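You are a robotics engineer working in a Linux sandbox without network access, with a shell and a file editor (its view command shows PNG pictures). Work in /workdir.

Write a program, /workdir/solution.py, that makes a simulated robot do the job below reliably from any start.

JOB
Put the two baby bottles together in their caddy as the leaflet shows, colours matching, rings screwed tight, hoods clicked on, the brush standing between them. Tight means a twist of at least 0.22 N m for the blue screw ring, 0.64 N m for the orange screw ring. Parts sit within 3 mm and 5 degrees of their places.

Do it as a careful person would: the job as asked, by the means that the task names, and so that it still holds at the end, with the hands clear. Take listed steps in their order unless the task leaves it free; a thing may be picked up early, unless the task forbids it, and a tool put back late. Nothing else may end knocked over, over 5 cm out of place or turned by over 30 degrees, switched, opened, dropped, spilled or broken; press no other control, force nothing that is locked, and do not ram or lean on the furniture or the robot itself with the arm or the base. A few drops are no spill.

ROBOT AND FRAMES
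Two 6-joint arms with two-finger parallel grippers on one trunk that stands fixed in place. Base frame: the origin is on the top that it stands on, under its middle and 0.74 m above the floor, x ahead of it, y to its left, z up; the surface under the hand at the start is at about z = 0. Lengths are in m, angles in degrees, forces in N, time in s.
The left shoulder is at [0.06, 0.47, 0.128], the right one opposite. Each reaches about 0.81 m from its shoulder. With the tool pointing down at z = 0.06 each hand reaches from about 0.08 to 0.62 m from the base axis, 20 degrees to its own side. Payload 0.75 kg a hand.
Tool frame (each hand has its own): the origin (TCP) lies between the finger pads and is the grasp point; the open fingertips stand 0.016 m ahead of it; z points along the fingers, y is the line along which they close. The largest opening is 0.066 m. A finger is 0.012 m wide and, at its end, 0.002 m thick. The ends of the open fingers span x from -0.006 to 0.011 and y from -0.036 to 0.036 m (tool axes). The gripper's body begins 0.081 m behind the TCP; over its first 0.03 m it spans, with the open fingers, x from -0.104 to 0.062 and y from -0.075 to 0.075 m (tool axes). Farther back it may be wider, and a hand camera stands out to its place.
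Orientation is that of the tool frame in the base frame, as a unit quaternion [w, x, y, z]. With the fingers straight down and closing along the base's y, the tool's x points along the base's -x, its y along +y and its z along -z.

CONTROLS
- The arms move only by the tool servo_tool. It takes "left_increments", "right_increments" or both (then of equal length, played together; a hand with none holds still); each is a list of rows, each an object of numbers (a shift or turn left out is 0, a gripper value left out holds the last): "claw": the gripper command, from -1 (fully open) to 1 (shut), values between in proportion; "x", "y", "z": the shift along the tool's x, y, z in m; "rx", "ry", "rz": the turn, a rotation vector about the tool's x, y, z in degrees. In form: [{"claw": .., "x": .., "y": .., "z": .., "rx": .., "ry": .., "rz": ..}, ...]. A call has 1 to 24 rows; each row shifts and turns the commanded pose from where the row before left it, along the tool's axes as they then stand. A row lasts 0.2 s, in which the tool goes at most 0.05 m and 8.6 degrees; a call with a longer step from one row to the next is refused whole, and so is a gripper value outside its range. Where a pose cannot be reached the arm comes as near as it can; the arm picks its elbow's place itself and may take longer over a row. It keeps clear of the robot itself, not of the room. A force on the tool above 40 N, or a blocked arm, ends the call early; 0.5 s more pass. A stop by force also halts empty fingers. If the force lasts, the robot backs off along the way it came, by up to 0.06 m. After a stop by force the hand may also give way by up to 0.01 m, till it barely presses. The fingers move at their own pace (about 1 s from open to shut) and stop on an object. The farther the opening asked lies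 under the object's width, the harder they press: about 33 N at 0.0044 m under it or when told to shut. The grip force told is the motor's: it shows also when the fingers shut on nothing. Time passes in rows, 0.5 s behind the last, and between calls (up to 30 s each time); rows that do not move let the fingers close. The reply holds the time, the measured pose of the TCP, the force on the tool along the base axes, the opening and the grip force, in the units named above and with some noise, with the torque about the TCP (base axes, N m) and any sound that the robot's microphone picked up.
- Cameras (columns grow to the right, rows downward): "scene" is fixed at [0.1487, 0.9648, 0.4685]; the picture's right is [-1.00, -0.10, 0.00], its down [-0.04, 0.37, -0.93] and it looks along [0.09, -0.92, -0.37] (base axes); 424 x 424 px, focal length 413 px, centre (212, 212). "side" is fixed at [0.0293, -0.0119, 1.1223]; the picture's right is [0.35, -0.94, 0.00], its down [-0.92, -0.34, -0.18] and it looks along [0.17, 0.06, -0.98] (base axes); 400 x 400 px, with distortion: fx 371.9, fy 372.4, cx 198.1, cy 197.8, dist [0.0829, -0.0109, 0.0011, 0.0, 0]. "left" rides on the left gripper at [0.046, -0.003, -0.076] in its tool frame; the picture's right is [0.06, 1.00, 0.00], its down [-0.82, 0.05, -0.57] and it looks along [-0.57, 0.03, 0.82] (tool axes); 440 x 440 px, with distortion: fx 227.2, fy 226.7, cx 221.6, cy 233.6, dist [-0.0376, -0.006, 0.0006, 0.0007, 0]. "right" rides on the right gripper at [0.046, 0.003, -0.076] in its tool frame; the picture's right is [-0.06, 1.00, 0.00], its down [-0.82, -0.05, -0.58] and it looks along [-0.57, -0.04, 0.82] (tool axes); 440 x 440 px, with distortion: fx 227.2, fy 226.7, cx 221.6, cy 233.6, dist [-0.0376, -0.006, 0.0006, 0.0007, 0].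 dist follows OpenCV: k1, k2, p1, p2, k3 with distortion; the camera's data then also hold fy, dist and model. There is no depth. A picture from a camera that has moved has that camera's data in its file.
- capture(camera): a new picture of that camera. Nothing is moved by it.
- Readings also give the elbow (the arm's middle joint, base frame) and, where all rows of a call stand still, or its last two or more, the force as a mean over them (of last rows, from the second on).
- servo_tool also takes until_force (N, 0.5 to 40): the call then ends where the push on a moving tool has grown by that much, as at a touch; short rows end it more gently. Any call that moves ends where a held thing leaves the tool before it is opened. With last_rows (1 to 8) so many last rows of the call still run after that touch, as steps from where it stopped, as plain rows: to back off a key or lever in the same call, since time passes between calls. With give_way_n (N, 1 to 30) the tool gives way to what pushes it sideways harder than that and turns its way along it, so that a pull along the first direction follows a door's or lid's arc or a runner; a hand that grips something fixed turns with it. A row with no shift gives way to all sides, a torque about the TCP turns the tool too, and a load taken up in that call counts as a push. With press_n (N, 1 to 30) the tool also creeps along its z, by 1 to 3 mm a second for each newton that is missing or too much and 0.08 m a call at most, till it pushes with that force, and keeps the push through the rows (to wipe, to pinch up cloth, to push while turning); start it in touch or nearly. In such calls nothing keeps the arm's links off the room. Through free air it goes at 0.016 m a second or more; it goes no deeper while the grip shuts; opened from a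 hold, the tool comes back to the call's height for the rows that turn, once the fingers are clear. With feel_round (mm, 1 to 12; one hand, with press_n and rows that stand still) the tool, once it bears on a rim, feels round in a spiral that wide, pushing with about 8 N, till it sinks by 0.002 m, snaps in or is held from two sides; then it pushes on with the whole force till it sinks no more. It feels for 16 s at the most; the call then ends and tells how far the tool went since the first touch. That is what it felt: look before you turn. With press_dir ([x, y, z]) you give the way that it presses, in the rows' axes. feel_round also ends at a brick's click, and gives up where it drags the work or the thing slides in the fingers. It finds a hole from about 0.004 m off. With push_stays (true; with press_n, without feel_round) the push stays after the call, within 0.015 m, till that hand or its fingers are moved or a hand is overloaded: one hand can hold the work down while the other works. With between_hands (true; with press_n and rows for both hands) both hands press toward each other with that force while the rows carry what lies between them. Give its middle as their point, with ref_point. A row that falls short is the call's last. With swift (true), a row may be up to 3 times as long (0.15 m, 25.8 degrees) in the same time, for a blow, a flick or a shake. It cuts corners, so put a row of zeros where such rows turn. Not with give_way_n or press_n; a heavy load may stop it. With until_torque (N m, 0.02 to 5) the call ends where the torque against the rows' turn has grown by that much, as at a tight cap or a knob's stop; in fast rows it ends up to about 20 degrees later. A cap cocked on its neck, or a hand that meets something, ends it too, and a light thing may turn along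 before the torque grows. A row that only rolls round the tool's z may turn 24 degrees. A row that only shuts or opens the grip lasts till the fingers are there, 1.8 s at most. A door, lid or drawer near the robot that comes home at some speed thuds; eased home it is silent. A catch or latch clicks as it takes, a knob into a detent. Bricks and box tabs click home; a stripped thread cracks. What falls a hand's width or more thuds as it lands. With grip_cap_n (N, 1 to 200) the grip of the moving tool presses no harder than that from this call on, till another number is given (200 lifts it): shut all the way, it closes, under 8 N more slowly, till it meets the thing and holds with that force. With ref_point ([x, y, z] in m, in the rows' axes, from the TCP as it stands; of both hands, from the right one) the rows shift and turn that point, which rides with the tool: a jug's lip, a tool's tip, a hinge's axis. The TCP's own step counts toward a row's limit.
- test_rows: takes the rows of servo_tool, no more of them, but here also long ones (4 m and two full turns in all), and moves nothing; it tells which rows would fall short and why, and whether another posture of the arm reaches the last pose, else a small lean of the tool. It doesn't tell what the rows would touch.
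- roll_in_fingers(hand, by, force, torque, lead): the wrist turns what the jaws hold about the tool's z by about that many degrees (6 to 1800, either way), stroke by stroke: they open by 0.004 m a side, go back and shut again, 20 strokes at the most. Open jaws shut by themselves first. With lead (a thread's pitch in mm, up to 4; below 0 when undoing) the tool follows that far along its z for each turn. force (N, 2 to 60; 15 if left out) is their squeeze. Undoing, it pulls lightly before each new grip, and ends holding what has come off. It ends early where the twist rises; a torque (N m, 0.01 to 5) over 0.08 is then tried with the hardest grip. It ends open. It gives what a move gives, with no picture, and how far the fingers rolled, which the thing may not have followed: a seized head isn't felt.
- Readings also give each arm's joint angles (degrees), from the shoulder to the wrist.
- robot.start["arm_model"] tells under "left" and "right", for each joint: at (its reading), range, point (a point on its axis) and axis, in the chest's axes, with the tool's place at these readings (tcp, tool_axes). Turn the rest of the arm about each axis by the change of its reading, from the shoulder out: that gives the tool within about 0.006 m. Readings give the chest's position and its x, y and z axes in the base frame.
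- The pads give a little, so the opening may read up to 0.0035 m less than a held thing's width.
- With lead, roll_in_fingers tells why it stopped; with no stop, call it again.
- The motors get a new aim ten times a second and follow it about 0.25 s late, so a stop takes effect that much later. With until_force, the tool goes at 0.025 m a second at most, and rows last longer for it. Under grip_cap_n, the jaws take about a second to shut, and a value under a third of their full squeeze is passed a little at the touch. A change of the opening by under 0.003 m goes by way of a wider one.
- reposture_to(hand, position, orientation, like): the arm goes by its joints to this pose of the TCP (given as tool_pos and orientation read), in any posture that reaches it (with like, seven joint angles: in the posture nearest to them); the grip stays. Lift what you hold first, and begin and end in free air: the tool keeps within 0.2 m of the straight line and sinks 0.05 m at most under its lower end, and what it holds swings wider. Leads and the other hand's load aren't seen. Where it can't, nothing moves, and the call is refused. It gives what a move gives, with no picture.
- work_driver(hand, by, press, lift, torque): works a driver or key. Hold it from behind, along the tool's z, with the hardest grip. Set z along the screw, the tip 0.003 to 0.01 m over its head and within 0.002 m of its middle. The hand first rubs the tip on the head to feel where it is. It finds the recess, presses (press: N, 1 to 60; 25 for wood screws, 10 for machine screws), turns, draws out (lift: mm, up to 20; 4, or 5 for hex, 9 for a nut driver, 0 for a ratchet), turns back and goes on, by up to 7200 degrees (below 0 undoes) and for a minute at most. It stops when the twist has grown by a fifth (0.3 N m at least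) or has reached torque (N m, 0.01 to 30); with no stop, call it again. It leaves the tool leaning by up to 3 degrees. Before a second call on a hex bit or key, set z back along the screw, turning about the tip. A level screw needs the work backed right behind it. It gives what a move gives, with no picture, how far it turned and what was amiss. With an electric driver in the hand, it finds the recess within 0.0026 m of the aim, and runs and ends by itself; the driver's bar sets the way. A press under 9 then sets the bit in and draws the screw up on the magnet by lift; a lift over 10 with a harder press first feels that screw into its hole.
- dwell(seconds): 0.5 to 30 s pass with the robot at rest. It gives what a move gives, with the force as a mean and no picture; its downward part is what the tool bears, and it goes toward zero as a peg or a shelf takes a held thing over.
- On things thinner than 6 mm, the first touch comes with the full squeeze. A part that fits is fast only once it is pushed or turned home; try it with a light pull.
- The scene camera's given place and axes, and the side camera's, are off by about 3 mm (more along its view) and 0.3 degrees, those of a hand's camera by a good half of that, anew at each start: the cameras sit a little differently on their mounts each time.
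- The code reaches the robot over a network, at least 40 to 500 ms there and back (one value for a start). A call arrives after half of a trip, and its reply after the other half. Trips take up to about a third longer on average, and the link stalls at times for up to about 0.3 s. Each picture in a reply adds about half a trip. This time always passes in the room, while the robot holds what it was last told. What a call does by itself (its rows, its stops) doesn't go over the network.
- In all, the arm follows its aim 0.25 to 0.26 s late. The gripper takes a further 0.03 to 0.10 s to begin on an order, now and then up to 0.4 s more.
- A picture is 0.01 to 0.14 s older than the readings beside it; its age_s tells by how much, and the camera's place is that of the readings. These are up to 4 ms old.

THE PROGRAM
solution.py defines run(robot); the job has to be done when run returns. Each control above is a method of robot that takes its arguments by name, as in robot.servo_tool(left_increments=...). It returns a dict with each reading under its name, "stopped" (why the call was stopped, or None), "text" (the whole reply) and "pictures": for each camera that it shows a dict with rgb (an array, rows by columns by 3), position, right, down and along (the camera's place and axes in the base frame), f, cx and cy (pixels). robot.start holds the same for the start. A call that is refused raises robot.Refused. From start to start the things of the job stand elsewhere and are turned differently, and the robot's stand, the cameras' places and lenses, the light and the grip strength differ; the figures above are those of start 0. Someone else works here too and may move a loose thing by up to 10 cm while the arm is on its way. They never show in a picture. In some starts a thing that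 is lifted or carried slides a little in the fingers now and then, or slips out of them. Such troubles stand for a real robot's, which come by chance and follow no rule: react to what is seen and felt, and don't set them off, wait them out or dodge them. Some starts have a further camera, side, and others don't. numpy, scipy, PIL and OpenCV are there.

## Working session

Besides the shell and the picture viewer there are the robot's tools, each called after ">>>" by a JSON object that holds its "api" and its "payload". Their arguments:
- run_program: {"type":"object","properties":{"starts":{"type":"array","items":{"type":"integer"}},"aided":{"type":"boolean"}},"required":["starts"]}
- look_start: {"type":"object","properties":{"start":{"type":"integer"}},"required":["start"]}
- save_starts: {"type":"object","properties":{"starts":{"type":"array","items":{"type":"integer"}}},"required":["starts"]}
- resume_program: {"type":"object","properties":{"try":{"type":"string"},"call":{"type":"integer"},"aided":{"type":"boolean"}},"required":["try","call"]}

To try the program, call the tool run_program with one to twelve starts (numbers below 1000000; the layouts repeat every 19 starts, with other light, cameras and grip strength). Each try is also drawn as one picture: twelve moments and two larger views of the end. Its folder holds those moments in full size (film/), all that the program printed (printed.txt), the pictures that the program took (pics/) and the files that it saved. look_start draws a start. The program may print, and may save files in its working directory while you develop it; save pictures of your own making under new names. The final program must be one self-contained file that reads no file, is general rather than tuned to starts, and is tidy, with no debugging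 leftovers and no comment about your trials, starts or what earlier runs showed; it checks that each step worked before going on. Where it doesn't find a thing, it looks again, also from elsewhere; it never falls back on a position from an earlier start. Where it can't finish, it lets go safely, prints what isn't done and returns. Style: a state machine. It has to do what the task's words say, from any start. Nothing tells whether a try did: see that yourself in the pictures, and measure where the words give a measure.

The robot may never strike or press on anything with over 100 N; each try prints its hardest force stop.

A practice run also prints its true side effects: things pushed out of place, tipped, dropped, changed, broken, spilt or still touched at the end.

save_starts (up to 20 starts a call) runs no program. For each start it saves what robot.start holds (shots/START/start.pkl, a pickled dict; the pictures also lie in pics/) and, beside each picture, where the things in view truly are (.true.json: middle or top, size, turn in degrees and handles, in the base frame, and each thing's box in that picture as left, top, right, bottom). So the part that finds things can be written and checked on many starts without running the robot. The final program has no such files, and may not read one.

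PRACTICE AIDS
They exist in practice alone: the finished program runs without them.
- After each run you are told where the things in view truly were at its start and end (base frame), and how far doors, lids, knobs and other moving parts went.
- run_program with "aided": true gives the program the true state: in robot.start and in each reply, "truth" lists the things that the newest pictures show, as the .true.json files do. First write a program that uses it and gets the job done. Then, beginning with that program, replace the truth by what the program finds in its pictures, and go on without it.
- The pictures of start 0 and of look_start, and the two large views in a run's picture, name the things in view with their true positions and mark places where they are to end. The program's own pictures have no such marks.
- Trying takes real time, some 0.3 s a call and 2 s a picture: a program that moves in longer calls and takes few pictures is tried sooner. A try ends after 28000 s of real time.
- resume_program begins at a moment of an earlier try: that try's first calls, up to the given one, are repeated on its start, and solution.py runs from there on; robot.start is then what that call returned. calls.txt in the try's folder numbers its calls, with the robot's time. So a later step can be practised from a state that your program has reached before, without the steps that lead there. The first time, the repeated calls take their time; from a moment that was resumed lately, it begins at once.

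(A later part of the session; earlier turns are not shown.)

```bash
cd /workdir; cat src/h_scene.py src/i_grip.py
```

```text
PART_COLOURS = {"bottle": ("blue", "orange"), "tube": ("green", "green"), "teat": ("cream", "cream"),
                "ring": ("blue", "orange"), "hood": ("blue", "orange"), "brush": ("purple",)}
PRINTS = {"blue": np.array([0.045, -0.073, 0.044]), "orange": np.array([0.156, -0.073, 0.044])}
PRINT_FACING = np.array([0, -np.sin(60 * DEG), np.cos(60 * DEG)])
TABLE_MIDDLE = np.array([0.25, 0.0, 0.0])
FOUND, CERTAIN = 0.33, 0.62
SLOTS = [(kind, well) for kind in ("bottle", "tube", "teat", "ring", "hood") for well in WELL_OFFSET] + [("brush", None)]
SEAT_HEIGHT = {"bottle": 0.008, "tube": 0.064, "teat": 0.135, "ring": 0.120, "hood": 0.136, "brush": 0.008}
NECK_HEIGHT = 0.13


class Scene:
    """What is known to stand where. A part in doubt keeps its last place as an obstacle."""

    def __init__(self):
        self.caddy, self.stand, self.leaflet = None, None, None
        self.parts = [Thing(kind, colour) for kind, colours in PART_COLOURS.items() for colour in colours]
        self.doubted, self.seated = list(self.parts), {}

    @property
    def loose(self):
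        return [part for part in self.parts if part not in self.seated.values()]

    def things(self, *without):
        known = [self.caddy, self.stand, self.leaflet, *self.parts]
        return [t for t in known if t is not None and t.foot is not None and t not in without]

    def solids(self, *without):
        return Solids(FIXTURES + self.things(*without))

    def around(self, pose, part):
        """The things that a hand must keep clear of at a part: not those that it sits on."""
        return self.things(part, *(t for t in self.seated.values() if norm((t.middle - pose.middle)[:2]) < 0.03))

    def seat(self, slot, part):
        """The pose of a part in its slot: over the well's middle, or over the part that goes before it."""
        kind, well = slot
        centre = self.caddy.foot + self.caddy.axes[:, 0] * WELL_OFFSET.get(well, 0)
        for under in SLOTS[:SLOTS.index(slot)]:
            if under[1] == well:
                centre = self.seated[under].centre_at(NECK_HEIGHT)
        return part.at(np.r_[centre[:2], SEAT_HEIGHT[kind]], np.eye(3))

    def part_for(self, slot):
        """A loose part for a slot; of two that are alike, the one that lies more toward that well."""
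        kind, well = slot
        fitting = [part for part in self.loose if part.kind == kind and (part.colour == well or part.colour not in WELL_OFFSET)]
        toward = self.caddy.axes[:, 0] * WELL_OFFSET.get(well, 0)
        return max(fitting, key=lambda part: np.inf if part in self.doubted else part.middle @ toward)

    def doubt(self, part):
        self.seated = {slot: other for slot, other in self.seated.items() if other is not part}
        self.doubted = [other for other in self.doubted if other is not part] + [part]

    def track_caddy(self, views):
        """Fits the caddy again, with what it holds; returns False if it is not where it should be seen."""
        caddy, fitting, in_sight = tracked_caddy(self.caddy, views, self.solids(self.caddy))
        if fitting > max(60, 0.4 * in_sight):
            swing = caddy.axes @ self.caddy.axes.T
            for part in self.seated.values():
                part.move_to(part.at(caddy.foot + swing @ (part.foot - self.caddy.foot), swing @ part.axes))
            self.caddy.move_to(caddy)
        return in_sight < 60 or fitting > 0.3 * in_sight

    def find_stand(self, views):
        stand, solids = Thing("stand", "wood"), self.solids(self.stand)
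        fits = [best_fit([(stand.at(spot * [1, 1, 0], about_z(a)), ON_TABLE) for a in np.arange(0, 180, 12) * DEG], views, solids, 0.03)
                for spot in colour_spots("wood", views, TABLE_MIDDLE, 0.6, solids, (0.04,))[:4]]
        stand, support = max(fits, key=lambda fit: fit[1], default=(None, 0))
        self.stand = stand if support > FOUND else self.stand

    def find_leaflet(self, views):
        """Places the leaflet by the two large discs that are printed on it."""
        solids, discs = self.solids(self.leaflet), []
        spread = np.array([0.02, 0.02, 0.003, 0.02, 0.02, 0.3])
        for colour, place in PRINTS.items():
            fits = [best_fit([(Thing("print", colour, spot, aligning(UP, about_z(a) @ PRINT_FACING)), spread)
                              for a in np.arange(-120, -59, 15) * DEG], views, solids)
                    for spot in colour_spots(colour, views, TABLE_MIDDLE + [0.4, 0, 0], 0.35, solids, (place[2],))[:4]]
            discs.append([fit for fit in fits if fit[1] > 0.2])
        spacing = norm(PRINTS["orange"] - PRINTS["blue"])
        pairs = [(a + b, one.foot, other.foot) for one, a in discs[0] for other, b in discs[1]
                 if abs(norm(one.foot - other.foot) - spacing) < 0.006]
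        if pairs:
            _, blue, orange = max(pairs, key=lambda pair: pair[0])
            axes = about_z(np.arctan2(*(orange - blue)[1::-1]))
            self.leaflet = Thing("leaflet", foot=(blue - axes @ PRINTS["blue"]) * [1, 1, 0], axes=axes)

    def freedom(self, part):
        """A part that rests on the table can only slide and spin."""
        if part.kind == "brush" and part.axis[2] > 0.9:
            return np.array([0.02, 0.02, 0.0005, 0.03, 0.03, 0.03])
        return ON_TABLE if abs(part.foot[2] - part.shape.lowest(part.axis)) < 1e-4 else LOOSELY

    def confirm(self, part, views):
        """Fits a part again where it was; returns whether it is still there."""
        pose, support = best_fit([(part, self.freedom(part))], views, self.solids(part), 0.012)
        if support > FOUND:
            part.move_to(pose)
        else:
            self.doubt(part)
        return support > FOUND

    def search(self, views, centre=TABLE_MIDDLE, reach=0.6):
        """Looks near a point for the parts in doubt, first for standing ones, then for fallen ones."""
        for colour in dict.fromkeys(part.colour for part in self.doubted):
            holder = self.stand if colour == "purple" else None
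            spots, fits = colour_spots(colour, views, centre, reach, self.solids(*self.doubted, holder))[:9], []
            for fallen, spot in itertools.product((False, True), spots):
                wanted = {part.kind: part for part in self.doubted if part.colour == colour}
                if wanted and self.solids(*self.doubted, holder).distance(spot[None])[0] > 0:
                    solids = self.solids(*self.doubted)
                    fits += [best_fit(guesses_at(part, spot, fallen), views, solids) for part in wanted.values()]
                    self.accept(fits, CERTAIN)
            self.accept(fits, FOUND)

    def accept(self, fits, enough):
        """Gives the well supported poses to the parts in doubt that were nearest to them."""
        for pose, support in sorted(fits, key=lambda fit: -fit[1]):
            takers = [part for part in self.doubted if support > enough and (part.kind, part.colour) == (pose.kind, pose.colour)]
            if takers and self.has_room(pose):
                taker = min(takers, key=lambda part: 1.0 if part.foot is None else norm(part.middle - pose.middle))
                taker.move_to(pose)
                taker.support = support
                self.doubted.remove(taker)

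    def has_room(self, pose):
        """Whether a part could be there without reaching into something else."""
        balls = placed(pose.shape.balls, pose.foot, pose.axes)
        holders = [self.stand, self.caddy] if pose.kind == "brush" else []
        return (self.solids(*self.doubted, *holders).distance(balls[:, :3]) - balls[:, 3]).min() > -0.009

    def take_stock(self, views):
        """Finds what is still missing in the views; returns whether everything is known."""
        if self.stand is None:
            self.find_stand(views)
        if self.leaflet is None:
            self.find_leaflet(views)
        self.search(views)
        for part in self.loose:
            if part not in self.doubted:
                part.move_to(fitted(part, best_views(views, part.middle, 8), self.solids(part), self.freedom(part), (2, 2))[0])
        return not self.doubted and self.stand is not None and self.leaflet is not None


# --------------------------------------------------------------------------------------- grips

PAD = np.array([0.002, 0.0, 0.010])
SPIN_STEP = 15 * DEG
TILTS = np.array([0, 10, -10, 20, -20, 30, 45, 60, 75, 90, 105, 120, 150, 180]) * DEG
UPRIGHT_TILTS = np.array([0, 10, 20, 30, 40, 50]) * DEG
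PARK = np.array([0, -25, 95, 0, 100, 0]) * DEG
HOVER = 0.075
# Where a part is gripped: its width there, and how near its foot the fingers may come.
GRIP_SITE = {"bottle": (0.0432, 0.103), "tube": (0.042, 0.0635), "teat": (0.0336, 0.0055), "ring": (0.0554, 0.004),
             "hood": (0.056, 0.008), "brush": (0.0152, 0.098)}
TURNING_SITE = {"bottle": (0.0542, 0.03), "tube": (0.0076, 0.035)}
HOLDING_SITE = (0.0542, 0.057)

Station = collections.namedtuple("Station", "cost side grip way path")


class Grip:
    """How a hand holds a part: the part's pose in the tool frame, and its width between the fingers."""

    def __init__(self, part, width, lowest, tilt, pad=PAD):
        axes = facing(0, tilt).T
        height = lowest + max(0.016 - pad[2], 0) * max(np.cos(tilt), 0) + 0.008 * abs(np.sin(tilt))
        self.held, self.width, self.tilt = part.at(pad - height * axes[:, 2], axes), width, tilt
        self.opening = min(width + 0.022, FULL_GAP) if width else 0.0

    def suits_hand(self):
        balls = hand_balls(self.width)
        gaps = Solids([self.held]).distance(balls[:, :3]) - balls[:, 3]
        return gaps[:-2 * len(FINGER_BALLS)].min() > 0.004 and gaps.min() > -0.003

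    def tool_near(self, pose, R):
        """The tool's pose, with axes as near to R as may be, when the part has this pose."""
        R = aligning(R @ self.held.axis, pose.axis) @ R
        p = pose.foot - R @ self.held.foot
        fingers = placed(hand_balls(self.opening)[-2 * len(FINGER_BALLS):], p, R)
        return p + UP * np.clip(0.003 - np.min(fingers[:, 2] - fingers[:, 3]), 0, 0.004), R

    def tools_around(self, pose):
        """The tool's poses all around the part, clockwise."""
        return [self.tool_near(pose, pose.axes @ about_z(-spin) @ self.held.axes.T) for spin in np.arange(0, 2 * np.pi, SPIN_STEP)]

    def part_at(self, p, R):
        return self.held.at(p + R @ self.held.foot, R @ self.held.axes)

    def take(self, pose, p, R):
        """Notes where the part lies in the hand; the fingers keep it midway between them."""
        foot, axes = R.T @ (pose.foot - p), R.T @ pose.axes
        self.held = pose.at(foot * [1, 0, 1], aligning(axes[:, 2], unit(axes[:, 2] * [1, 0, 1])) @ axes)


def strain(path):
    """A cost for postures near the end of a joint's range, of the arm's reach or of the wrist's bend."""
    if not all(within_limits(q, 2 * DEG) for q in path) or np.abs(path - path[0]).max() > 50 * DEG:
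        return np.inf
    spare = np.minimum(path - JOINT_LOW, JOINT_HIGH - path)
    spare[:, 4] = np.minimum(spare[:, 4], np.abs(path[:, 4]) - STRAIGHT_WRIST)
    return np.square(np.maximum(1 - spare / (np.array([20, 15, 30, 25, 15, 25]) * DEG), 0)).sum(1).max() + 0.2 * (path[0, 4] < 0)


def from_above(p, R):
    return [p, p + 0.4 * HOVER * UP, p + HOVER * UP]


def from_behind(p, R):
    back = p - 0.055 * R[:, 2]
    return [p, back, back + HOVER * UP]


def in_the_air(p, R):
    return [p]


def cheapest(stations):
    return min(filter(None, stations), key=lambda station: station.cost, default=None)


def longest_run(stations):
    """The longest row of neighbouring stations that an arm can pass through in one go."""
    runs = [[]]
    for station in stations * 2:
        if not station or (runs[-1] and np.abs(station.path[0] - runs[-1][-1].path[0]).max() > 40 * DEG):
            runs.append([])
        runs[-1] += [station] if station else []
    return max(runs, key=len)


class Planner:
    """Chooses arms, grips and postures."""

    def __init__(self, arms, scene):
        self.arms, self.scene = arms, scene

    def stations(self, side, grip, pose, things, way=from_above, other=None):
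        """The ways in which an arm can get at a part in this pose; None stands for each that fails."""
        chain, hand = self.arms[side].chain, hand_balls(grip.opening)
        other = mirrored(OTHER[side], PARK) if other is None else other
        space = Space(chain, hand, things, arm_balls(self.arms[OTHER[side]].chain, other, hand_balls(FULL_GAP)))
        margins = np.full(LINKS + len(hand), 0.03)
        margins[FINGERS] = 0.014

        def station(p, R):
            path = [chain.posture(point, R) for point in way(p, R)]
            if any(q is None for q in path):
                return None
            path = min(np.array(path), np.array([flipped(q) for q in path]), key=strain)
            if strain(path) == np.inf:
                return None
            balls = arm_balls(chain, path[0], hand)
            room = space.gaps(path, -1.0).min(0) / margins
            if room.min() < 0.14 or np.min((balls[:, 2] - balls[:, 3]) / margins) < 0.14:
                return None
            return Station(np.sum(np.maximum(1 - room, 0) ** 3) + strain(path) + abs(grip.tilt) / (80 * DEG), side, grip, way, path)
        return [station(p, R) for p, R in grip.tools_around(pose)]

    def reachable(self, side, grip, pose, part, start=None, way=from_above):
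        """The stations at a part, each with the cost of getting there added."""
        start = self.arms[side].q if start is None else start
        things = self.scene.things() if way is in_the_air else self.scene.around(pose, part)
        found = filter(None, self.stations(side, grip, pose, things, way))
        return [station._replace(cost=station.cost + 0.4 * travel(start, station.path[-1])) for station in found]

    def transfer(self, part, source, target, sites):
        """The best station to pick a part up at, with a grip that can also put it down; or None."""
        best, least = None, np.inf
        for tilt, site, side in itertools.product(TILTS, sites, SIDES):
            grip = Grip(part, *site, tilt)
            if abs(tilt) / (40 * DEG) < least and grip.suits_hand():
                pick = cheapest(self.reachable(side, grip, source, part))
                place = pick and cheapest(self.reachable(side, grip, target, part, pick.path[-1]))
                if place and pick.cost + place.cost < least:
                    best, least = pick, pick.cost + place.cost
        return best

    def rests(self, part):
        """Poses for a part on free spots of the table, the handiest first."""
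        spots = TABLE_SPOTS[(TABLE_SPOTS[:, 0] > 0.1) & (np.abs(TABLE_SPOTS[:, 1]) < 0.38)]
        room = np.minimum(self.scene.solids(part).distance(spots + 0.015 * UP), 0.1)
        chosen = []
        for i in np.argsort(0.15 * norm(spots - TABLE_MIDDLE) - room):
            if room[i] > part.shape.height / 2 + 0.015 and len(chosen) < 5 and all(norm(spots[i] - spot) > 0.1 for spot in chosen):
                chosen.append(spots[i])
        standing = [resting(part, spot, UP) for spot in chosen if part.kind not in ("tube", "brush")]
        return standing + [resting(part, spot, axis) for spot in chosen for axis in rest_axes(part, True)[1::2]]

    def fetching(self, part, target):
        """Where to pick a part up and where to take it: to its target, or else to a place for a better grip."""
        site = [GRIP_SITE[part.kind]]
        pick = self.transfer(part, part, target, site)
        if pick:
            return pick, target
        sites = site + [TURNING_SITE[part.kind]] if part.kind in TURNING_SITE else site
        for rest in self.rests(part):
            pick = self.transfer(part, part, rest, sites)
            if pick and self.transfer(part, rest, target, site):
                return pick, rest
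        raise Trouble(f"no arm can bring the {part} to its place")

    def upright_stations(self, part, site, pad=PAD, way=from_above, sides=SIDES):
        """All stations at a standing part, for the least tilts that have any."""
        found = []
        for tilt in UPRIGHT_TILTS:
            if not found or tilt / (80 * DEG) < cheapest(found).cost:
                grip = Grip(part, *site, tilt, pad)
                found += [station for side in sides for station in self.reachable(side, grip, part, part, way=way)]
        if not found:
            raise Trouble(f"no arm can get at the {part}")
        return found

    def viewpoints(self, part, side):
        """Postures from which an arm sees a part from near by, and from two directions if it can."""
        top = part.middle + UP * min(part.shape.height * abs(part.axis[2]) / 2, 0.04)
        found = self.upright_stations(part.at(top, np.eye(3)), (FULL_GAP, 0.0), np.array([0, 0, 0.075]), in_the_air, [side])
        first = cheapest(found).path[0]
        ahead = self.arms[side].chain.pose(first)[1][:, 0]
        others = [s for s in found if angle_between(self.arms[side].chain.pose(s.path[0])[1][:, 0], ahead) > 70 * DEG]
        return [first] + [cheapest(others).path[0]] if others else [first]

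    def stroke(self, ring, side, wanted, other=None):
        """The best row of stations along which an arm can turn a ring, with its cost."""
        best = np.inf, []
        for tilt in UPRIGHT_TILTS:
            grip = Grip(ring, *GRIP_SITE["ring"], tilt, PAD * [0, 0, 1])
            run = longest_run(self.stations(side, grip, ring, self.scene.around(ring, ring), other=other))
            count = min(len(run), int(wanted / SPIN_STEP) + 1)
            for part in (run[i:i + count] for i in range(len(run) - count + 1) if count > 1):
                cost = np.mean([station.cost for station in part]) + wanted / SPIN_STEP / (count - 1) / 2
                best = min(best, (cost, part), key=lambda option: option[0])
        return best

    def running_down(self, ring):
        _, stroke = min((self.stroke(ring, side, 300 * DEG) for side in SIDES), key=lambda option: option[0])
        if not stroke:
            raise Trouble(f"no arm can turn the {ring}")
        return stroke

    def tightening(self, bottle, ring):
        """A station for one arm to hold the bottle from the side, and a stroke for the other."""
        grip, options = Grip(bottle, *HOLDING_SITE, 90 * DEG, np.array([0, 0, 0.004])), []
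        for side in SIDES:
            for hold in sorted(self.reachable(side, grip, bottle, bottle, way=from_behind), key=lambda s: s.cost)[:3]:
                cost, stroke = self.stroke(ring, OTHER[side], 45 * DEG, hold.path[0])
                options += [(hold.cost + cost, hold, stroke)] * bool(stroke)
        if not options:
            raise Trouble(f"the arms cannot hold the {bottle} and turn its ring")
        return min(options, key=lambda option: option[0])[1:]
```

```bash
cd /workdir; cat src/j_crew.py src/k_job.py
```

```text
# ------------------------------------------------------------------------------- moves and looks

SURVEY = np.array([[3, -35, 132, -48, 71, 62], [-5, -14, 110, -40, 107, 127], [-10, 0, 86, -2, 103, 80],
                   [-63, 32, 29, 11, 114, 92], [-92, -52, 121, 24, 116, 19], [-95, 4, 84, 25, 94, 7],
                   [-80, 20, 50, -1, 102, -130], [-67, -40, 108, -6, 92, -89]]) * DEG
SURVEY_CHANGES = np.array([[0, 0, 0, 0, 0, 0], [8, -3, 0, 0, -8, 25], [-6, -3, 0, 8, 3, -25]]) * DEG
# Until the things are found, the arms keep out of all the room that they might take up.
SHAPES["unseen"] = Block(560, [(-600, 0), (600, 0), (600, 165), (-600, 165)])
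UNSEEN = [Thing("unseen", foot=TABLE_MIDDLE),
          *(Thing("leaflet", foot=np.array([0.47, y, 0.0]), axes=about_z(-90 * DEG)) for y in (-0.2, 0.2))]


class Crew:
    """The two arms at work in the scene: travelling, looking, closing in on a part and backing off."""

    def __init__(self, robot):
        self.link = Link(robot)
        self.arms, self.scene = self.link.arms, Scene()
        self.grey = {side: np.zeros(2) for side in SIDES}
        self.engaged = {}

    def look(self, arm):
        picture = self.link.call("capture", camera=arm.side)["pictures"][arm.side]
        view = View(picture, arm.side, arm.joints_read(), arm.gap, arm.errors)
        view.grey = self.grey[arm.side]
        return view

    def go(self, arm, goal, carried=None, grip=None, unseen=()):
        """Takes an arm, and what it carries, along a free way to a posture."""
        other, hand = self.arms[OTHER[arm.side]], hand_balls(arm.gap)
        if other.side not in self.engaged and not self.is_parked(other) and not np.array_equal(goal, mirrored(arm.side, PARK)):
            self.park(other, unseen)
        if carried:
            hand = np.vstack([hand, placed(carried.shape.balls, grip.held.foot, grip.held.axes)])
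        things = self.scene.things(carried) + list(unseen)
        way = Space(arm.chain, hand, things, arm_balls(other.chain, other.q, hand_balls(other.gap))).route(arm.q, goal)
        if way is None:
            raise Trouble(f"the {arm.side} arm finds no free way")
        arm.travel(way)

    def is_parked(self, arm):
        return np.abs(arm.q - mirrored(arm.side, PARK)).max() < 5 * DEG

    def park(self, arm, unseen=()):
        if not self.is_parked(arm):
            self.go(arm, mirrored(arm.side, PARK), unseen=unseen)

    def tour(self, arm, round_number):
        """Pictures of the whole table from above; each round looks from slightly different places."""
        arm.set_gap(FULL_GAP)
        views = []
        for q in SURVEY + SURVEY_CHANGES[round_number % len(SURVEY_CHANGES)]:
            self.go(arm, mirrored(arm.side, q), unseen=UNSEEN if self.scene.leaflet is None else ())
            views.append(self.look(arm))
        self.grey[arm.side][:] = np.median(np.vstack([view.table_chroma() for view in views]), 0)
        return views

    def views_from(self, arm, postures):
        arm.set_gap(FULL_GAP)
        views = []
        for q in postures:
            self.go(arm, q)
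            views.append(self.look(arm))
        return views

    def arrive(self, station):
        """Brings an arm to the outer end of a station's way."""
        arm = self.arms[station.side]
        arm.set_gap(station.grip.opening)
        self.go(arm, station.path[-1])
        return arm

    def close_in(self, station, pose):
        """Moves the open hand along the station's way until its fingers are around the part."""
        arm = self.arms[station.side]
        self.engaged[arm.side] = station
        p, R = station.grip.tool_near(pose, arm.chain.pose(station.path[0])[1])
        near = station.way(p, R)[1]
        arm.slide(near, R)
        arm.settle(near, R, across=0.001, along=0.002, tries=4)
        if arm.slide(p, R, step=0.01, until_force=GUARD):
            raise Trouble(f"the {arm.side} hand touched something beside the {pose}")
        arm.settle(p, R, along=0.001, point=PAD, tries=4)

    def back_off(self, arm):
        """Lets go and leaves along the way that the hand came."""
        station = self.engaged.pop(arm.side, None)
        if station:
            arm.relax()
            arm.set_gap(station.grip.opening)
            p, R = arm.pose
            for point in station.way(p, R)[1:]:
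                arm.reach_for(point, R)


# ------------------------------------------------------------------------------ the state machine

GUARD = 12
MOST_TROUBLES = 25
# From how far above its seat a part has to be guided exactly.
ENTRY = {"bottle": 0.027, "tube": 0.009, "teat": 0.009, "ring": 0.023, "hood": 0.012, "brush": 0.027}
TWIST_NEEDED = {"blue": 0.22, "orange": 0.64}
TWIST_MARGIN = 0.13
TIGHT_RING_HEIGHT = 0.116


def pressing(force, twist=0.0):
    """The load of a tool that presses down and twists clockwise."""
    return np.array([0, 0, -force, 0, 0, -twist], float)


class Job:
    """Each state is a method that does one thing, checks it and returns the next state."""

    def __init__(self, robot):
        self.crew = Crew(robot)
        self.arms, self.scene = self.crew.arms, self.crew.scene
        self.planner = Planner(self.arms, self.scene)
        self.fastened, self.troubles, self.rounds = set(), 0, 0
        self.slot = self.part = self.target = self.station = self.carried = None
        self.to_seat, self.centrings = False, 0

    @property
    def arm(self):
        return self.arms[self.station.side]

    def run(self):
        state = self.begin
        while state:
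            try:
                state = state()
            except Trouble as trouble:
                print(f"{state.__name__}: {trouble}")
                self.troubles += 1
                if state == self.give_up:
                    break
                state = self.recover if self.troubles < MOST_TROUBLES else self.give_up
        left = [" ".join(filter(None, slot[::-1])) for slot in self.open_slots()]
        print("Not done: " + ", ".join(left) if left else "The job is done.")

    def open_slots(self):
        return [slot for slot in SLOTS if slot not in self.scene.seated or (slot[0] in ("ring", "hood") and slot not in self.fastened)]

    # Finding the things.

    def begin(self):
        for arm in self.arms.values():
            arm.reposture(arm.q)
        return self.survey

    def survey(self):
        """Looks the table over with both arms, calibrates them on the caddy and finds everything."""
        self.rounds += 1
        views = [view for arm in self.arms.values() for view in self.crew.tour(arm, self.rounds - 1)]
        calibration = Calibration(views)
        if not calibration.solve():
            raise Trouble("the caddy was not seen well enough")
        for side, arm in self.arms.items():
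            arm.calibrate(calibration.errors[side])
        self.scene.caddy = calibration.caddy
        if not self.scene.take_stock(views):
            raise Trouble("not everything was found")
        return self.choose

    def search(self):
        """Looks for the parts in doubt, first with the arm that worked last."""
        self.rounds += 1
        views = []
        for side in (self.station.side, OTHER[self.station.side]) if self.station else SIDES:
            views += self.crew.tour(self.arms[side], self.rounds - 1)
            self.scene.track_caddy(views)
            if self.scene.take_stock(views):
                return self.choose
        raise Trouble("not found: " + ", ".join(map(str, self.scene.doubted)))

    def choose(self):
        """Takes up the first step of the leaflet that is not done."""
        if self.scene.caddy is None:
            return self.survey
        if self.scene.doubted or self.scene.stand is None or self.scene.leaflet is None:
            return self.search
        if not self.open_slots():
            return self.finish
        self.slot = self.open_slots()[0]
        if self.slot in self.scene.seated:
            self.part = self.scene.seated[self.slot]
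            return self.run_down if self.part.kind == "ring" else self.click
        self.part = self.scene.part_for(self.slot)
        seat = self.scene.seat(self.slot, self.part)
        self.station, self.target = self.planner.fetching(self.part, seat)
        self.to_seat, self.centrings = self.target is seat, 0
        return self.approach

    # Moving a part.

    def approach(self):
        arm, expected = self.crew.arrive(self.station), self.part.middle
        p, R = arm.pose
        if R[2, 2] > -0.8:
            arm.slide(p - 0.55 * HOVER * UP)
        if not self.scene.confirm(self.part, [self.crew.look(arm)]):
            raise Trouble(f"the {self.part} is not where it was")
        return self.grasp if norm(self.part.middle - expected) < 0.006 else self.choose

    def grasp(self):
        arm, part, grip = self.arm, self.part, self.station.grip
        self.crew.close_in(self.station, part)
        expected = part.middle
        if not self.scene.confirm(part, [self.crew.look(arm)]) or norm(part.middle - expected) > 0.004:
            raise Trouble(f"the {part} is not between the fingers")
        arm.settle(*grip.tool_near(part, arm.pose[1]), across=0.0012, along=0.0012, point=PAD, tries=2)
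        arm.set_gap(0)
        if abs(arm.gap - grip.width + 0.001) > 0.004:
            self.scene.doubt(part)
            raise Trouble(f"the fingers did not close on the {part}")
        grip.take(part, *arm.pose)
        self.carried = part
        self.crew.link.sounds.clear()
        return self.carry

    def carry(self):
        """Lifts the part and takes it over its target, or over a free spot if this grip cannot get there."""
        arm, part, grip = self.arm, self.part, self.station.grip
        if self.crew.engaged.pop(arm.side, None):
            p, R = arm.pose
            arm.reach_for(p + HOVER * UP, R)
        for target in itertools.chain([self.target], self.planner.rests(part)):
            station = cheapest(self.planner.reachable(arm.side, grip, target, part))
            if station:
                self.station, self.target, self.to_seat = station, target, self.to_seat and target is self.target
                self.crew.go(arm, station.path[-1], part, grip)
                return self.put_down
        raise Trouble(f"there is no place to put the {part}")

    def tool_at_target(self):
        """Looks at the part in the hand and at the caddy; returns where the tool has to go."""
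        arm, part, grip = self.arm, self.part, self.station.grip
        view = self.crew.look(arm)
        pose, support = held_fit(grip.part_at(*view.tool), view, self.scene.solids(part))
        if arm.gap < 0.003:
            raise Trouble(f"the {part} is no longer in the hand")
        if support > FOUND:
            grip.take(pose, *view.tool)
        part.move_to(grip.part_at(*view.tool))
        if self.to_seat:
            if not self.scene.track_caddy([view]):
                raise Trouble("the caddy is not where it was")
            self.target = self.scene.seat(self.slot, part)
        p, R = grip.tool_near(self.target, arm.chain.pose(self.station.path[0])[1])
        return p + 0.001 * UP, R

    def put_down(self):
        arm, part, grip = self.arm, self.part, self.station.grip
        entry = (ENTRY[part.kind] if self.to_seat else 0.01) * UP
        p, R = self.tool_at_target()
        self.crew.engaged[arm.side] = self.station
        arm.settle(p + HOVER * UP, R, across=0.003, along=0.006, point=grip.held.foot, tries=2)
        arm.slide(p + entry, R)
        arm.settle(p + entry, R, across=0.001, along=0.002, point=grip.held.foot, tries=3)
        p, R = self.tool_at_target()
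        arm.settle(p + entry, R, across=0.0005, along=0.002, point=grip.held.foot)
        if not arm.slide(p, R, step=0.005, until_force=GUARD):
            arm.settle(p, R, along=0.001, point=grip.held.foot, tries=2)
        part.move_to(grip.part_at(*arm.pose))
        if part.foot[2] > self.target.foot[2] + 0.005:
            raise Trouble(f"the {part} does not go down to its place")
        self.carried = None
        part.move_to(self.target)
        self.crew.back_off(arm)
        return self.check_seat if self.to_seat else self.check_rest

    def check_rest(self):
        if not self.scene.confirm(self.part, self.crew.views_from(self.arm, self.planner.viewpoints(self.part, self.station.side))):
            raise Trouble(f"the {self.part} did not stay where it was put")
        return self.choose

    def check_seat(self):
        part = self.part
        views = self.crew.views_from(self.arm, self.planner.viewpoints(part, self.station.side))
        self.scene.track_caddy(views)
        seat = self.scene.seat(self.slot, part)
        pose, support = best_fit([(seat, LOOSELY)], views, self.scene.solids(part), 0.008)
        if support < FOUND:
            self.scene.doubt(part)
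            raise Trouble(f"the {part} is not in its place")
        part.move_to(pose)
        self.scene.seated[self.slot] = part
        return self.choose

    # Fastening.

    def run_down(self):
        """One hand turns the ring down, pressing so that the well keeps the bottle from turning along."""
        ring = self.part.at(np.r_[self.part.centre_at(NECK_HEIGHT)[:2], TIGHT_RING_HEIGHT], np.eye(3))
        stroke = self.planner.running_down(ring)
        self.station, path = stroke[0], [station.path[0] for station in stroke]
        arm = self.crew.arrive(self.station)
        self.crew.close_in(self.station, ring)
        for _ in range(int(800 * DEG / SPIN_STEP / len(path)) + 1):
            arm.set_gap(0)
            arm.follow([arm.q], load=pressing(15), rest=1)
            resisted = arm.follow(path[1:], load=pressing(15), until_torque=0.15) or arm.twist > 0.2
            arm.relax()
            arm.set_gap(FULL_GAP)
            if resisted:
                break
            arm.follow(path[::-1])
            arm.settle(*arm.chain.pose(path[0]), tries=3)
        self.crew.back_off(arm)
        return self.tighten

    def tighten(self):
        """One hand holds the bottle and feels the twist while the other turns the ring."""
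        bottle, wanted = self.scene.seated["bottle", self.slot[1]], TWIST_NEEDED[self.slot[1]] + TWIST_MARGIN
        ring = self.part.at(np.r_[self.part.centre_at(NECK_HEIGHT)[:2], TIGHT_RING_HEIGHT], np.eye(3))
        bottle = bottle.at(np.r_[ring.foot[:2], SEAT_HEIGHT["bottle"]], np.eye(3))
        hold, stroke = self.planner.tightening(bottle, ring)
        holder = self.crew.arrive(hold)
        self.crew.close_in(hold, bottle)
        holder.set_gap(0)
        turner = self.crew.arrive(stroke[0])
        self.crew.close_in(stroke[0], ring)
        turner.set_gap(0)
        twist = self.twist_ring(holder, turner, ring, SPIN_STEP * (len(stroke) - 1), wanted)
        for arm in (turner, holder):
            self.crew.back_off(arm)
        if twist < wanted - TWIST_MARGIN / 2:
            raise Trouble(f"the {ring} took a twist of only {twist:.2f} N m")
        self.fastened.add(self.slot)
        self.part.move_to(ring)
        self.crew.park(turner)
        return self.choose

    def twist_ring(self, holder, turner, ring, sweep, wanted):
        """Turns in small steps until the holding hand feels the twist; returns the most that it felt."""
        (p, R), held, unloaded = turner.pose, holder.q, holder.twist
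        angle, twist, most = 0.0, 0.0, 0.0
        while angle < sweep and most < wanted:
            angle += (2 if twist > 0.12 else 4) * DEG
            swing = about_z(-angle)
            q = turner.chain.posture(ring.foot + swing @ (p - ring.foot), swing @ R, turner.q[4] < 0)
            if not within_limits(q, -3 * DEG):
                break
            holder.follow([held], load=pressing(0, -twist), rest=0)
            turner.follow([q], load=pressing(4, twist))
            twist = max(unloaded - holder.twist, 0.0)
            most = max(most, twist)
        for share in (0.5, 0.0):
            holder.follow([held], load=pressing(0, -share * twist), rest=0)
            turner.follow([turner.q], load=pressing(0, share * twist), rest=1)
        return most

    def click(self):
        """Presses the hood down with the shut fingers until it is heard to snap on."""
        hood, sounds = self.part, self.crew.link.sounds
        if not any("snap" in sound for sound in sounds):
            hood = hood.at(np.r_[hood.centre_at(hood.foot[2] + hood.shape.height)[:2], SEAT_HEIGHT["hood"]], np.eye(3))
            self.station = cheapest(self.planner.upright_stations(hood, (0.0, hood.shape.height + 0.003)))
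            arm = self.crew.arrive(self.station)
            self.crew.close_in(self.station, hood)
            p, R = arm.pose
            touching = arm.chain.posture(p - 0.004 * UP, R, arm.q[4] < 0)
            for force in (4, 10, 18, 26):
                arm.follow([touching], step=0.006, load=pressing(force))
                if any("snap" in sound for sound in sounds):
                    break
            self.crew.back_off(arm)
        if not any("snap" in sound for sound in sounds):
            raise Trouble(f"the {hood} did not click")
        self.fastened.add(self.slot)
        return self.choose

    # Ending.

    def finish(self):
        for arm in self.arms.values():
            self.crew.park(arm)

    def recover(self):
        """Goes on with a part that is still in the hand; otherwise frees the hands and starts the step anew."""
        if self.carried and self.arm.gap > 0.003:
            return self.carry
        if self.carried:
            self.scene.doubt(self.carried)
            self.carried.foot, self.carried = None, None
        for side in reversed(list(self.crew.engaged)):
            self.crew.back_off(self.arms[side])
        return self.choose

    def give_up(self):
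        for side in reversed(list(self.crew.engaged)):
            self.crew.back_off(self.arms[side])
        return self.finish


def run(robot):
    Job(robot).run()
```

```bash
cd /workdir; cat dev/debug.py dev/nt.py dev/mk.sh dev/build.sh dev/ed.py dev/lay.py
```

```text
# ===== development appendix =====
import pickle, sys, time, traceback, copy
class _Log:
    def __init__(s, robot):
        s._r = robot; s.start = robot.start; s.Refused = robot.Refused; s.log = []; s.n = 0; s.pics = 0; s.truth = {}; s.last_truth = []; s.spent = [0, 0]
    def __getattr__(s, n):
        f = getattr(s._r, n)
        def g(**k):
            t0 = time.time(); r = f(**k); s.n += 1; s.spent[n == 'capture'] += time.time() - t0
            slim = {a: b for a, b in r.items() if a != 'pictures'}
            if n == 'capture':
                s.pics += 1
                pic = dict(r['pictures'][k['camera']]); pic['rgb'] = cv2.imencode('.png', pic['rgb'])[1]; slim['pic'] = pic
                s.last_truth = r.get('truth', [])
            s.log.append((n, k, slim))
            if r.get('stopped'): _say('   STOP', s.n, r['stopped'][:110])
            for l in r['text'].splitlines():
                if l.startswith('heard') or 'out of reach' in l: _say('   ', s.n, l[:150])
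            return r
        return g
_CAP = 1500; _TROUBLES = 3; _out = None; _notes = []; _J = None
def _say(*a): print(*a, file=_out, flush=True)
def _mm(v): return np.round(np.asarray(v) * 1000, 1).tolist()
_NAME = {'bottle': 'feeding', 'tube': 'tube', 'teat': 'teat', 'ring': 'ring', 'hood': 'hood', 'brush': 'brush', 'caddy': 'caddy'}
def _true(part):
    c = [t for t in _J.crew.link.robot.last_truth if _NAME[part.kind] in t['name'] and 'stand' not in t['name'] and (part.colour not in WELL_OFFSET or part.colour in t['name'])]
    return min(c, key=lambda t: norm(np.array(t['centre']) - part.middle)) if c else None
def _cmp(part):
    t = _true(part); tilt = angle_between(part.axis, UP) / DEG
    if t is None: return 'tilt %.1f' % tilt
    g = _J.gauge; c = g[1] @ (np.array(t['centre']) - g[0]) + g[2]
    return 'err %s tilt %.1f/%s' % (_mm(part.middle - c), tilt, t['tilt'])
def _note(kind, views, **k):
    _notes.append(dict(kind=kind, views=[v.ref for v in views], truth=_J.crew.link.robot.last_truth, gauge=_J.gauge, things=copy.deepcopy([(t.kind, t.colour, t.foot, t.axes) for t in _J.scene.things()]), **k))
def _pose(t): return (t.kind, t.colour, t.foot.copy(), t.axes.copy())
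def _patch():
    look = Crew.look
    def look2(s, arm):
        v = look(s, arm); v.ref = (len(s.link.robot.log) - 1, arm.side, v.joints, arm.gap, arm.errors.copy(), v.grey); return v
    Crew.look = look2
    hf = held_fit
    def hf2(part, view, solids):
        pose, sup = hf(part, view, solids); R = view.tool[1]
        _say('    held pic', _J.crew.link.robot.pics, 'sup %.2f' % sup, 'shift', _mm(R.T @ (pose.middle - part.middle)), 'swing %.1f' % (turn_of(pose.axes @ part.axes.T) @ R[:, 1] / DEG), 'gap', view.ref[3], _cmp(pose))
        _note('held', [view], part=_pose(part), fit=_pose(pose)); return pose, sup
    globals()['held_fit'] = hf2
    bf = best_fit
    def bf2(guesses, views, solids, reach=0.024):
        pose, sup = bf(guesses, views, solids, reach); who = sys._getframe(1).f_code.co_name
        if reach < 0.02:
            part = guesses[0][0]
            _say('    %s pic' % who, _J.crew.link.robot.pics, 'sup %.2f' % sup, *(('shift', _mm(pose.middle - part.middle), _cmp(pose)) if pose else ()))
            _note(who, views, part=_pose(part), fit=pose and _pose(pose))
        return pose, sup
    globals()['best_fit'] = bf2
    tc = tracked_caddy
    def tc2(caddy, views, solids):
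        c, f, n = tc(caddy, views, solids)
        _say('    caddy %d/%d' % (f, n), _mm(c.foot - caddy.foot)[:2], '%.2f' % (turn_of(c.axes @ caddy.axes.T)[2] / DEG)); return c, f, n
    globals()['tracked_caddy'] = tc2
    def state(name):
        f = getattr(Job, name)
        def g(s):
            rb = s.crew.link.robot; _say('%s  [call %d pic %d t=%.0f real %.0f]' % (name, rb.n, rb.pics, s.crew.link.state['time'], time.time() - s.t0), s.slot if name not in ('choose',) else '')
            if time.time() - s.t0 > _CAP or s.troubles > _TROUBLES: raise RuntimeError('development cap')
            try: r = f(s)
            except Trouble as t: _say('  TROUBLE', t); raise
            finally:
                if name == 'survey' and s.scene.caddy is not None:
                    T = [t for n, k, r_ in rb.log for t in r_.get('truth', []) if 'caddy' in t['name']]
                    if T: s.gauge = (np.array(T[-1]['centre']) * [1, 1, 0], np.eye(3), s.scene.caddy.foot.copy()); _say('  gauge', _mm(s.gauge[2] - s.gauge[0]))
            if name == 'choose' and r == s.approach: _say('  plan', s.part, s.station.side, 'tilt %.0f cost %.1f' % (s.station.grip.tilt / DEG, s.station.cost), 'seat' if s.to_seat else 'RELAY', _mm(s.part.middle))
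            if name == 'grasp': _say('    gap', s.arm.gap, 'foot in tool', _mm(s.station.grip.held.foot))
            return r
        g.__name__ = name; setattr(Job, name, g)
    for n in _STATES: state(n)
    tw = Arm.twist
    def tw2(s):
        o = s.link.arms[OTHER[s.side]]; _say('      twist', s.side, tw.fget(s), tw.fget(o), 'F', np.round(s.force, 1), np.round(o.force, 1), 'q5 %.0f' % (s.q[5] / DEG), 'tool', _mm(s.pose[0]), _mm(o.pose[0])); return tw.fget(s)
    Arm.twist = property(tw2)
_STATES = [n for n in 'begin survey search choose approach grasp carry put_down check_rest check_seat centre run_down tighten click inspect finish recover give_up'.split() if hasattr(Job, n)]
def run(robot):
    global _out, _J
    _out = open('out.txt', 'w'); rb = _Log(robot); _patch(); _J = Job(rb); _J.t0 = time.time(); _J.gauge = (np.zeros(3), np.eye(3), np.zeros(3))
    if '_hook' in globals(): _hook(_J)
    try: _J.run()
    except Exception: traceback.print_exc(file=_out); traceback.print_exc()
    finally:
        _say('END calls', rb.n, 'pics', rb.pics, 'real %.0f' % (time.time() - _J.t0), 'cpu %.0f' % time.process_time(), 'moves/pics', np.round(rb.spent)); pickle.dump((rb.log, _notes), open('notes.pkl', 'wb'))
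from core import *
import pickle,glob,os,sys,time
from mont import mont
np.set_printoptions(suppress=True,linewidth=220,precision=2)
def load(run):
    return pickle.load(open(glob.glob(f'/workdir/runs/{run}*/notes.pkl')[0],'rb'))
def view_of(log,ref):
    i,side,joints,gap,errors,grey=ref; pic=dict(log[i][2]['pic']); pic['rgb']=cv2.imdecode(pic['rgb'],-1)
    v=View(pic,side,joints,gap,errors); v.grey=grey; return v
def thing(t): return Thing(*t)
def others(n,part):
    T=[thing(t) for t in n['things']]; same=[t for t in T if (t.kind,t.colour)==(part.kind,part.colour)]
    if same: T.remove(min(same,key=lambda t:norm(t.middle-part.middle)))
    return Solids(FIXTURES+T)
def draw(v,poses,solids,k=2,box=None):
    im=cv2.resize(v.rgb.astype(np.uint8),None,fx=k,fy=k,interpolation=cv2.INTER_CUBIC)
    for p,c in zip(poses,((255,255,0),(255,0,0),(0,255,0))):
        if p is None: continue
        for x,y in outline_in(v,p,solids,4.0)[1]: cv2.circle(im,(int((x+.5)*k),int((y+.5)*k)),1,c,-1)
    if box:
        c=np.clip((v.project(poses[0].middle)*k).astype(int),box*k,440*k-box*k); im=im[c[1]-box*k:c[1]+box*k,c[0]-box*k:c[0]+box*k]
    return im
#!/bin/sh
# development build: sources + appendix (+ optional hook file)
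sh /workdir/dev/build.sh; cat /workdir/dev/core.py /workdir/dev/debug.py "$@" > /workdir/solution.py
#!/bin/sh
cat /workdir/src/[a-z]_*.py > /workdir/dev/core.py
def sub(f,a,b,n=1):
    f='/workdir/src/'+f; s=open(f).read(); assert a in s,(f,a); open(f,'w').write(s.replace(a,b) if n==0 else s.replace(a,b,n))
def between(f,a,b,new):
    f='/workdir/src/'+f; s=open(f).read(); i=s.index(a); j=s.index(b,i+1) if b else len(s); open(f,'w').write(s[:i]+new+s[j:])
from data import *
import json
def layout(n):
    T={}
    for f in glob.glob(f'/workdir/shots/{n}/pics/*.true.json'):
        d=json.load(open(f)); d=d if isinstance(d,list) else d.get('things',d)
        for t in d: T[(t['name'],tuple(t['centre']))]=t
    TT=true_things(list(T.values())); g=lambda k:[t for t in TT if t.kind==k][0]
    sc=Scene(g('caddy')); sc.stand=g('stand'); sc.leaflet=g('leaflet'); sc.leaflet.foot[2]=0; sc.doubted=[]
    for p in sc.parts:
        c=[t for t in TT if t.kind==p.kind and t.colour==p.colour]
        if not c: print('no',p); continue
        t=c[0]; TT.remove(t)
        if 30<t.tilt<150: t=resting(t,t.centre,rest_axes(t,True)[3])
        p.move_to(t)
    return sc
def fake_arms():
    k=Link(Fake(pickle.load(open('/workdir/shots/0/start.pkl','rb'))))
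    for s,a in k.arms.items(): a.joints_read=(lambda s=s:mirrored(s,PARK))
    return k.arms
SEAT={'bottle':.008,'tube':.064,'teat':.135,'ring':.12,'hood':.136,'brush':.008}
def seat(sc,p,w): return p.at(sc.caddy.foot+sc.caddy.axes@[WELL_OFFSET.get(w,0),0,SEAT[p.kind]],np.eye(3))
```

```bash
cd /workdir; cut -c1-170 runs/027_start2/out.txt | grep -v '^choose' | head -90; echo ======; cut -c1-170 runs/027_start3/out.txt | grep -v '^choose' | head -70
```

```text
begin  [call 0 pic 0 t=0 real 0] None
survey  [call 2 pic 0 t=2 real 2] None
  gauge [-5.4, -2.9, 0.0]
  plan blue bottle left tilt 10 cost 0.5 seat [372.1, 13.4, 59.0]
approach  [call 38 pic 16 t=70 real 133] ('bottle', 'blue')
    confirm pic 17 sup 0.76 shift [0.1, 1.6, 0.0] err [1.6, 1.9, 0.0] tilt 0.0/0
grasp  [call 42 pic 17 t=99 real 149] ('bottle', 'blue')
    confirm pic 18 sup 0.53 shift [0.1, 0.2, 0.0] err [1.6, 2.1, 0.0] tilt 0.0/0
    gap 0.0412 foot in tool [20.5, 0.0, 119.4]
carry  [call 53 pic 18 t=116 real 162] ('bottle', 'blue')
put_down  [call 55 pic 18 t=124 real 171] ('bottle', 'blue')
    held pic 19 sup 0.59 shift [-0.3, -1.0, -1.2] swing 0.0 gap 0.041 err [1.2, 1.5, 0.7] tilt 0.7/1
    caddy 96/97 [0.6, 1.2] 0.13
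    held pic 20 sup 0.56 shift [0.4, -0.6, -0.4] swing -0.2 gap 0.0412 err [1.9, 1.8, 1.0] tilt 0.5/0
    caddy 96/115 [0.1, 0.1] -0.10
check_seat  [call 68 pic 20 t=142 real 193] ('bottle', 'blue')
    caddy 418/469 [-0.2, -0.2] -0.03
    check_seat pic 22 sup 0.56 shift [0.2, -0.2, -0.4] err [1.9, 1.9, -0.4] tilt 1.0/0
  plan orange bottle right tilt 0 cost 0.1 seat [398.4, -321.4, 59.0]
approach  [call 73 pic 22 t=152 real 205] ('bottle', 'orange')
    confirm pic 23 sup 0.76 shift [0.0, 0.6, 0.0] err [-0.2, -0.9, 0.0] tilt 0.0/0
grasp  [call 77 pic 23 t=163 real 215] ('bottle', 'orange')
    confirm pic 24 sup 0.60 shift [0.1, 0.1, 0.0] err [-0.0, -0.8, 0.0] tilt 0.0/0
    gap 0.0415 foot in tool [1.5, 0.0, 117.7]
carry  [call 81 pic 24 t=170 real 221] ('bottle', 'orange')
put_down  [call 83 pic 24 t=175 real 227] ('bottle', 'orange')
    held pic 25 sup 0.48 shift [0.5, 0.7, -1.4] swing -0.7 gap 0.0415 err [-0.2, -0.5, 1.9] tilt 0.4/0
    caddy 105/106 [-0.3, -1.3] 0.02
    held pic 26 sup 0.50 shift [0.0, 0.6, 0.3] swing 0.2 gap 0.0415 err [0.3, -0.2, 1.0] tilt 0.2/1
    caddy 75/86 [0.2, 0.1] -0.06
check_seat  [call 98 pic 26 t=196 real 250] ('bottle', 'orange')
    caddy 277/316 [-0.1, -0.1] -0.01
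    check_seat pic 28 sup 0.59 shift [-0.5, 0.2, -0.3] err [0.3, 0.0, -0.3] tilt 0.4/0
  plan green tube left tilt 20 cost 0.5 seat [457.6, 78.9, 37.5]
approach  [call 103 pic 28 t=202 real 258] ('tube', 'blue')
    confirm pic 29 sup 0.65 shift [0.3, 1.2, 0.0] err [2.3, 1.0, -0.5] tilt 0.0/0
grasp  [call 107 pic 29 t=212 real 267] ('tube', 'blue')
    confirm pic 30 sup 0.45 shift [-0.0, -0.2, 0.0] err [2.3, 0.8, -0.5] tilt 0.0/0
    gap 0.0408 foot in tool [27.0, 0.0, 78.1]
carry  [call 117 pic 30 t=228 real 279] ('tube', 'blue')
put_down  [call 119 pic 30 t=233 real 284] ('tube', 'blue')
    held pic 31 sup 0.66 shift [-0.0, -0.6, -0.9] swing -0.1 gap 0.0408 err [2.0, 1.6, 1.3] tilt 0.5/1
    caddy 71/81 [0.4, 0.8] 0.02
    held pic 32 sup 0.76 shift [0.1, -0.8, -0.4] swing 0.0 gap 0.0408 err [1.9, 1.9, 1.0] tilt 0.3/1
    caddy 51/79 [0.7, 0.2] 0.54
check_seat  [call 132 pic 32 t=250 real 303] ('tube', 'blue')
    caddy 184/185 [-0.1, 0.7] 0.07
    check_seat pic 33 sup 0.82 shift [-0.9, 0.7, 1.3] err [1.1, 2.7, 0.8] tilt 1.3/0
  plan green tube right tilt 20 cost 0.6 seat [458.3, -21.4, 37.5]
approach  [call 135 pic 33 t=254 real 307] ('tube', 'orange')
    confirm pic 34 sup 0.69 shift [-0.6, 0.0, 0.0] err [1.2, -0.5, -0.5] tilt 0.0/0
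grasp  [call 139 pic 34 t=267 real 318] ('tube', 'orange')
    confirm pic 35 sup 0.05 shift [-11.2, -1.2, -0.0] err [-6.0, -66.7, -0.5] tilt 0.0/180
  TROUBLE the green tube is not between the fingers
recover  [call 148 pic 35 t=280 real 328] ('tube', 'orange')
search  [call 152 pic 35 t=286 real 332] ('tube', 'orange')
    caddy 1014/1192 [-0.3, -1.5] -0.02
  TROUBLE no arm can bring the green tube to its place
recover  [call 169 pic 43 t=319 real 423] ('tube', 'orange')
  TROUBLE no arm can bring the green tube to its place
recover  [call 169 pic 43 t=319 real 474] ('tube', 'orange')
  TROUBLE no arm can bring the green tube to its place
recover  [call 169 pic 43 t=319 real 525] ('tube', 'orange')
Traceback (most recent call last):
  File "solution.py", line 1917, in run
    try: _J.run()
         ~~~~~~^^
  File "solution.py", line 1563, in run
    state = state()
  File "solution.py", line 1896, in g
    if time.time() - s.t0 > _CAP or s.troubles > _TROUBLES: raise RuntimeError('development cap')
                                                            ^^^^^^^^^^^^^^^^^^^^^^^^^^^^^^^^^^^^^
RuntimeError: development cap
END calls 169 pics 43 real 525 cpu 193 moves/pics [234.  67.]
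======
begin  [call 0 pic 0 t=0 real 0] None
survey  [call 2 pic 0 t=2 real 2] None
  gauge [2.1, 2.1, 0.0]
  plan blue bottle left tilt 0 cost 0.3 seat [440.9, 166.6, 59.0]
approach  [call 38 pic 16 t=63 real 135] ('bottle', 'blue')
    confirm pic 17 sup 0.80 shift [-0.7, 0.3, -0.0] err [-0.9, 0.8, 0.0] tilt 0.0/0
grasp  [call 42 pic 17 t=98 real 154] ('bottle', 'blue')
    confirm pic 18 sup 0.62 shift [0.9, -0.1, 0.0] err [0.0, 0.8, 0.0] tilt 0.0/0
    gap 0.042 foot in tool [2.7, -0.0, 118.4]
carry  [call 53 pic 18 t=113 real 166] ('bottle', 'blue')
   STOP 54 stopped in row 6 (left hand): the held thing left the tool; the commanded pose is now the measured one
  TROUBLE stopped in row 6 (left hand): the held thing left the tool
recover  [call 54 pic 18 t=115 real 168] ('bottle', 'blue')
search  [call 54 pic 18 t=115 real 168] ('bottle', 'blue')
    caddy 2032/2361 [0.0, 0.3] 0.03
  plan blue bottle left tilt 60 cost 1.2 seat [502.3, 238.7, 27.1]
approach  [call 71 pic 26 t=143 real 207] ('bottle', 'blue')
    confirm pic 27 sup 0.41 shift [-2.7, -0.0, -0.0] err [0.5, 1.6, -0.9] tilt 90.0/90
grasp  [call 75 pic 27 t=160 real 219] ('bottle', 'blue')
    confirm pic 28 sup 0.28 shift [-1.3, 2.7, -0.0] err [0.2, 2.3, 0.1] tilt 90.0/90
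  TROUBLE the blue bottle is not between the fingers
recover  [call 83 pic 28 t=170 real 228] ('bottle', 'blue')
search  [call 87 pic 28 t=175 real 232] ('bottle', 'blue')
    caddy 2019/2242 [-0.1, -0.2] -0.05
  plan blue bottle left tilt 60 cost 1.2 seat [499.4, 240.0, 27.1]
approach  [call 104 pic 36 t=204 real 271] ('bottle', 'blue')
    confirm pic 37 sup 0.41 shift [-0.9, -0.3, -0.0] err [0.4, 0.6, 0.1] tilt 90.0/90
grasp  [call 108 pic 37 t=222 real 285] ('bottle', 'blue')
    confirm pic 38 sup 0.26 shift [0.1, 1.5, 0.0] err [1.4, 1.1, 0.1] tilt 90.0/90
  TROUBLE the blue bottle is not between the fingers
recover  [call 117 pic 38 t=233 real 293] ('bottle', 'blue')
search  [call 121 pic 38 t=238 real 297] ('bottle', 'blue')
    caddy 2117/2395 [0.2, 0.1] 0.04
  plan blue bottle left tilt 60 cost 1.2 seat [499.9, 241.4, 27.1]
approach  [call 138 pic 46 t=267 real 335] ('bottle', 'blue')
    140 left hand out of reach, approached as far as the arm can: row 4 (row 4: the arm can't take that pose from this posture; short by 0.033 m and 1.0 degre
    confirm pic 47 sup 0.56 shift [2.1, -2.1, 0.0] err [5.0, -0.8, 0.1] tilt 90.0/90
grasp  [call 142 pic 47 t=282 real 347] ('bottle', 'blue')
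  TROUBLE the left arm cannot follow a straight line here
recover  [call 142 pic 47 t=282 real 347] ('bottle', 'blue')
Traceback (most recent call last):
  File "solution.py", line 1917, in run
    try: _J.run()
         ~~~~~~^^
  File "solution.py", line 1563, in run
    state = state()
  File "solution.py", line 1896, in g
    if time.time() - s.t0 > _CAP or s.troubles > _TROUBLES: raise RuntimeError('development cap')
                                                            ^^^^^^^^^^^^^^^^^^^^^^^^^^^^^^^^^^^^^
RuntimeError: development cap
END calls 142 pics 47 real 347 cpu 67 moves/pics [185.  65.]
```

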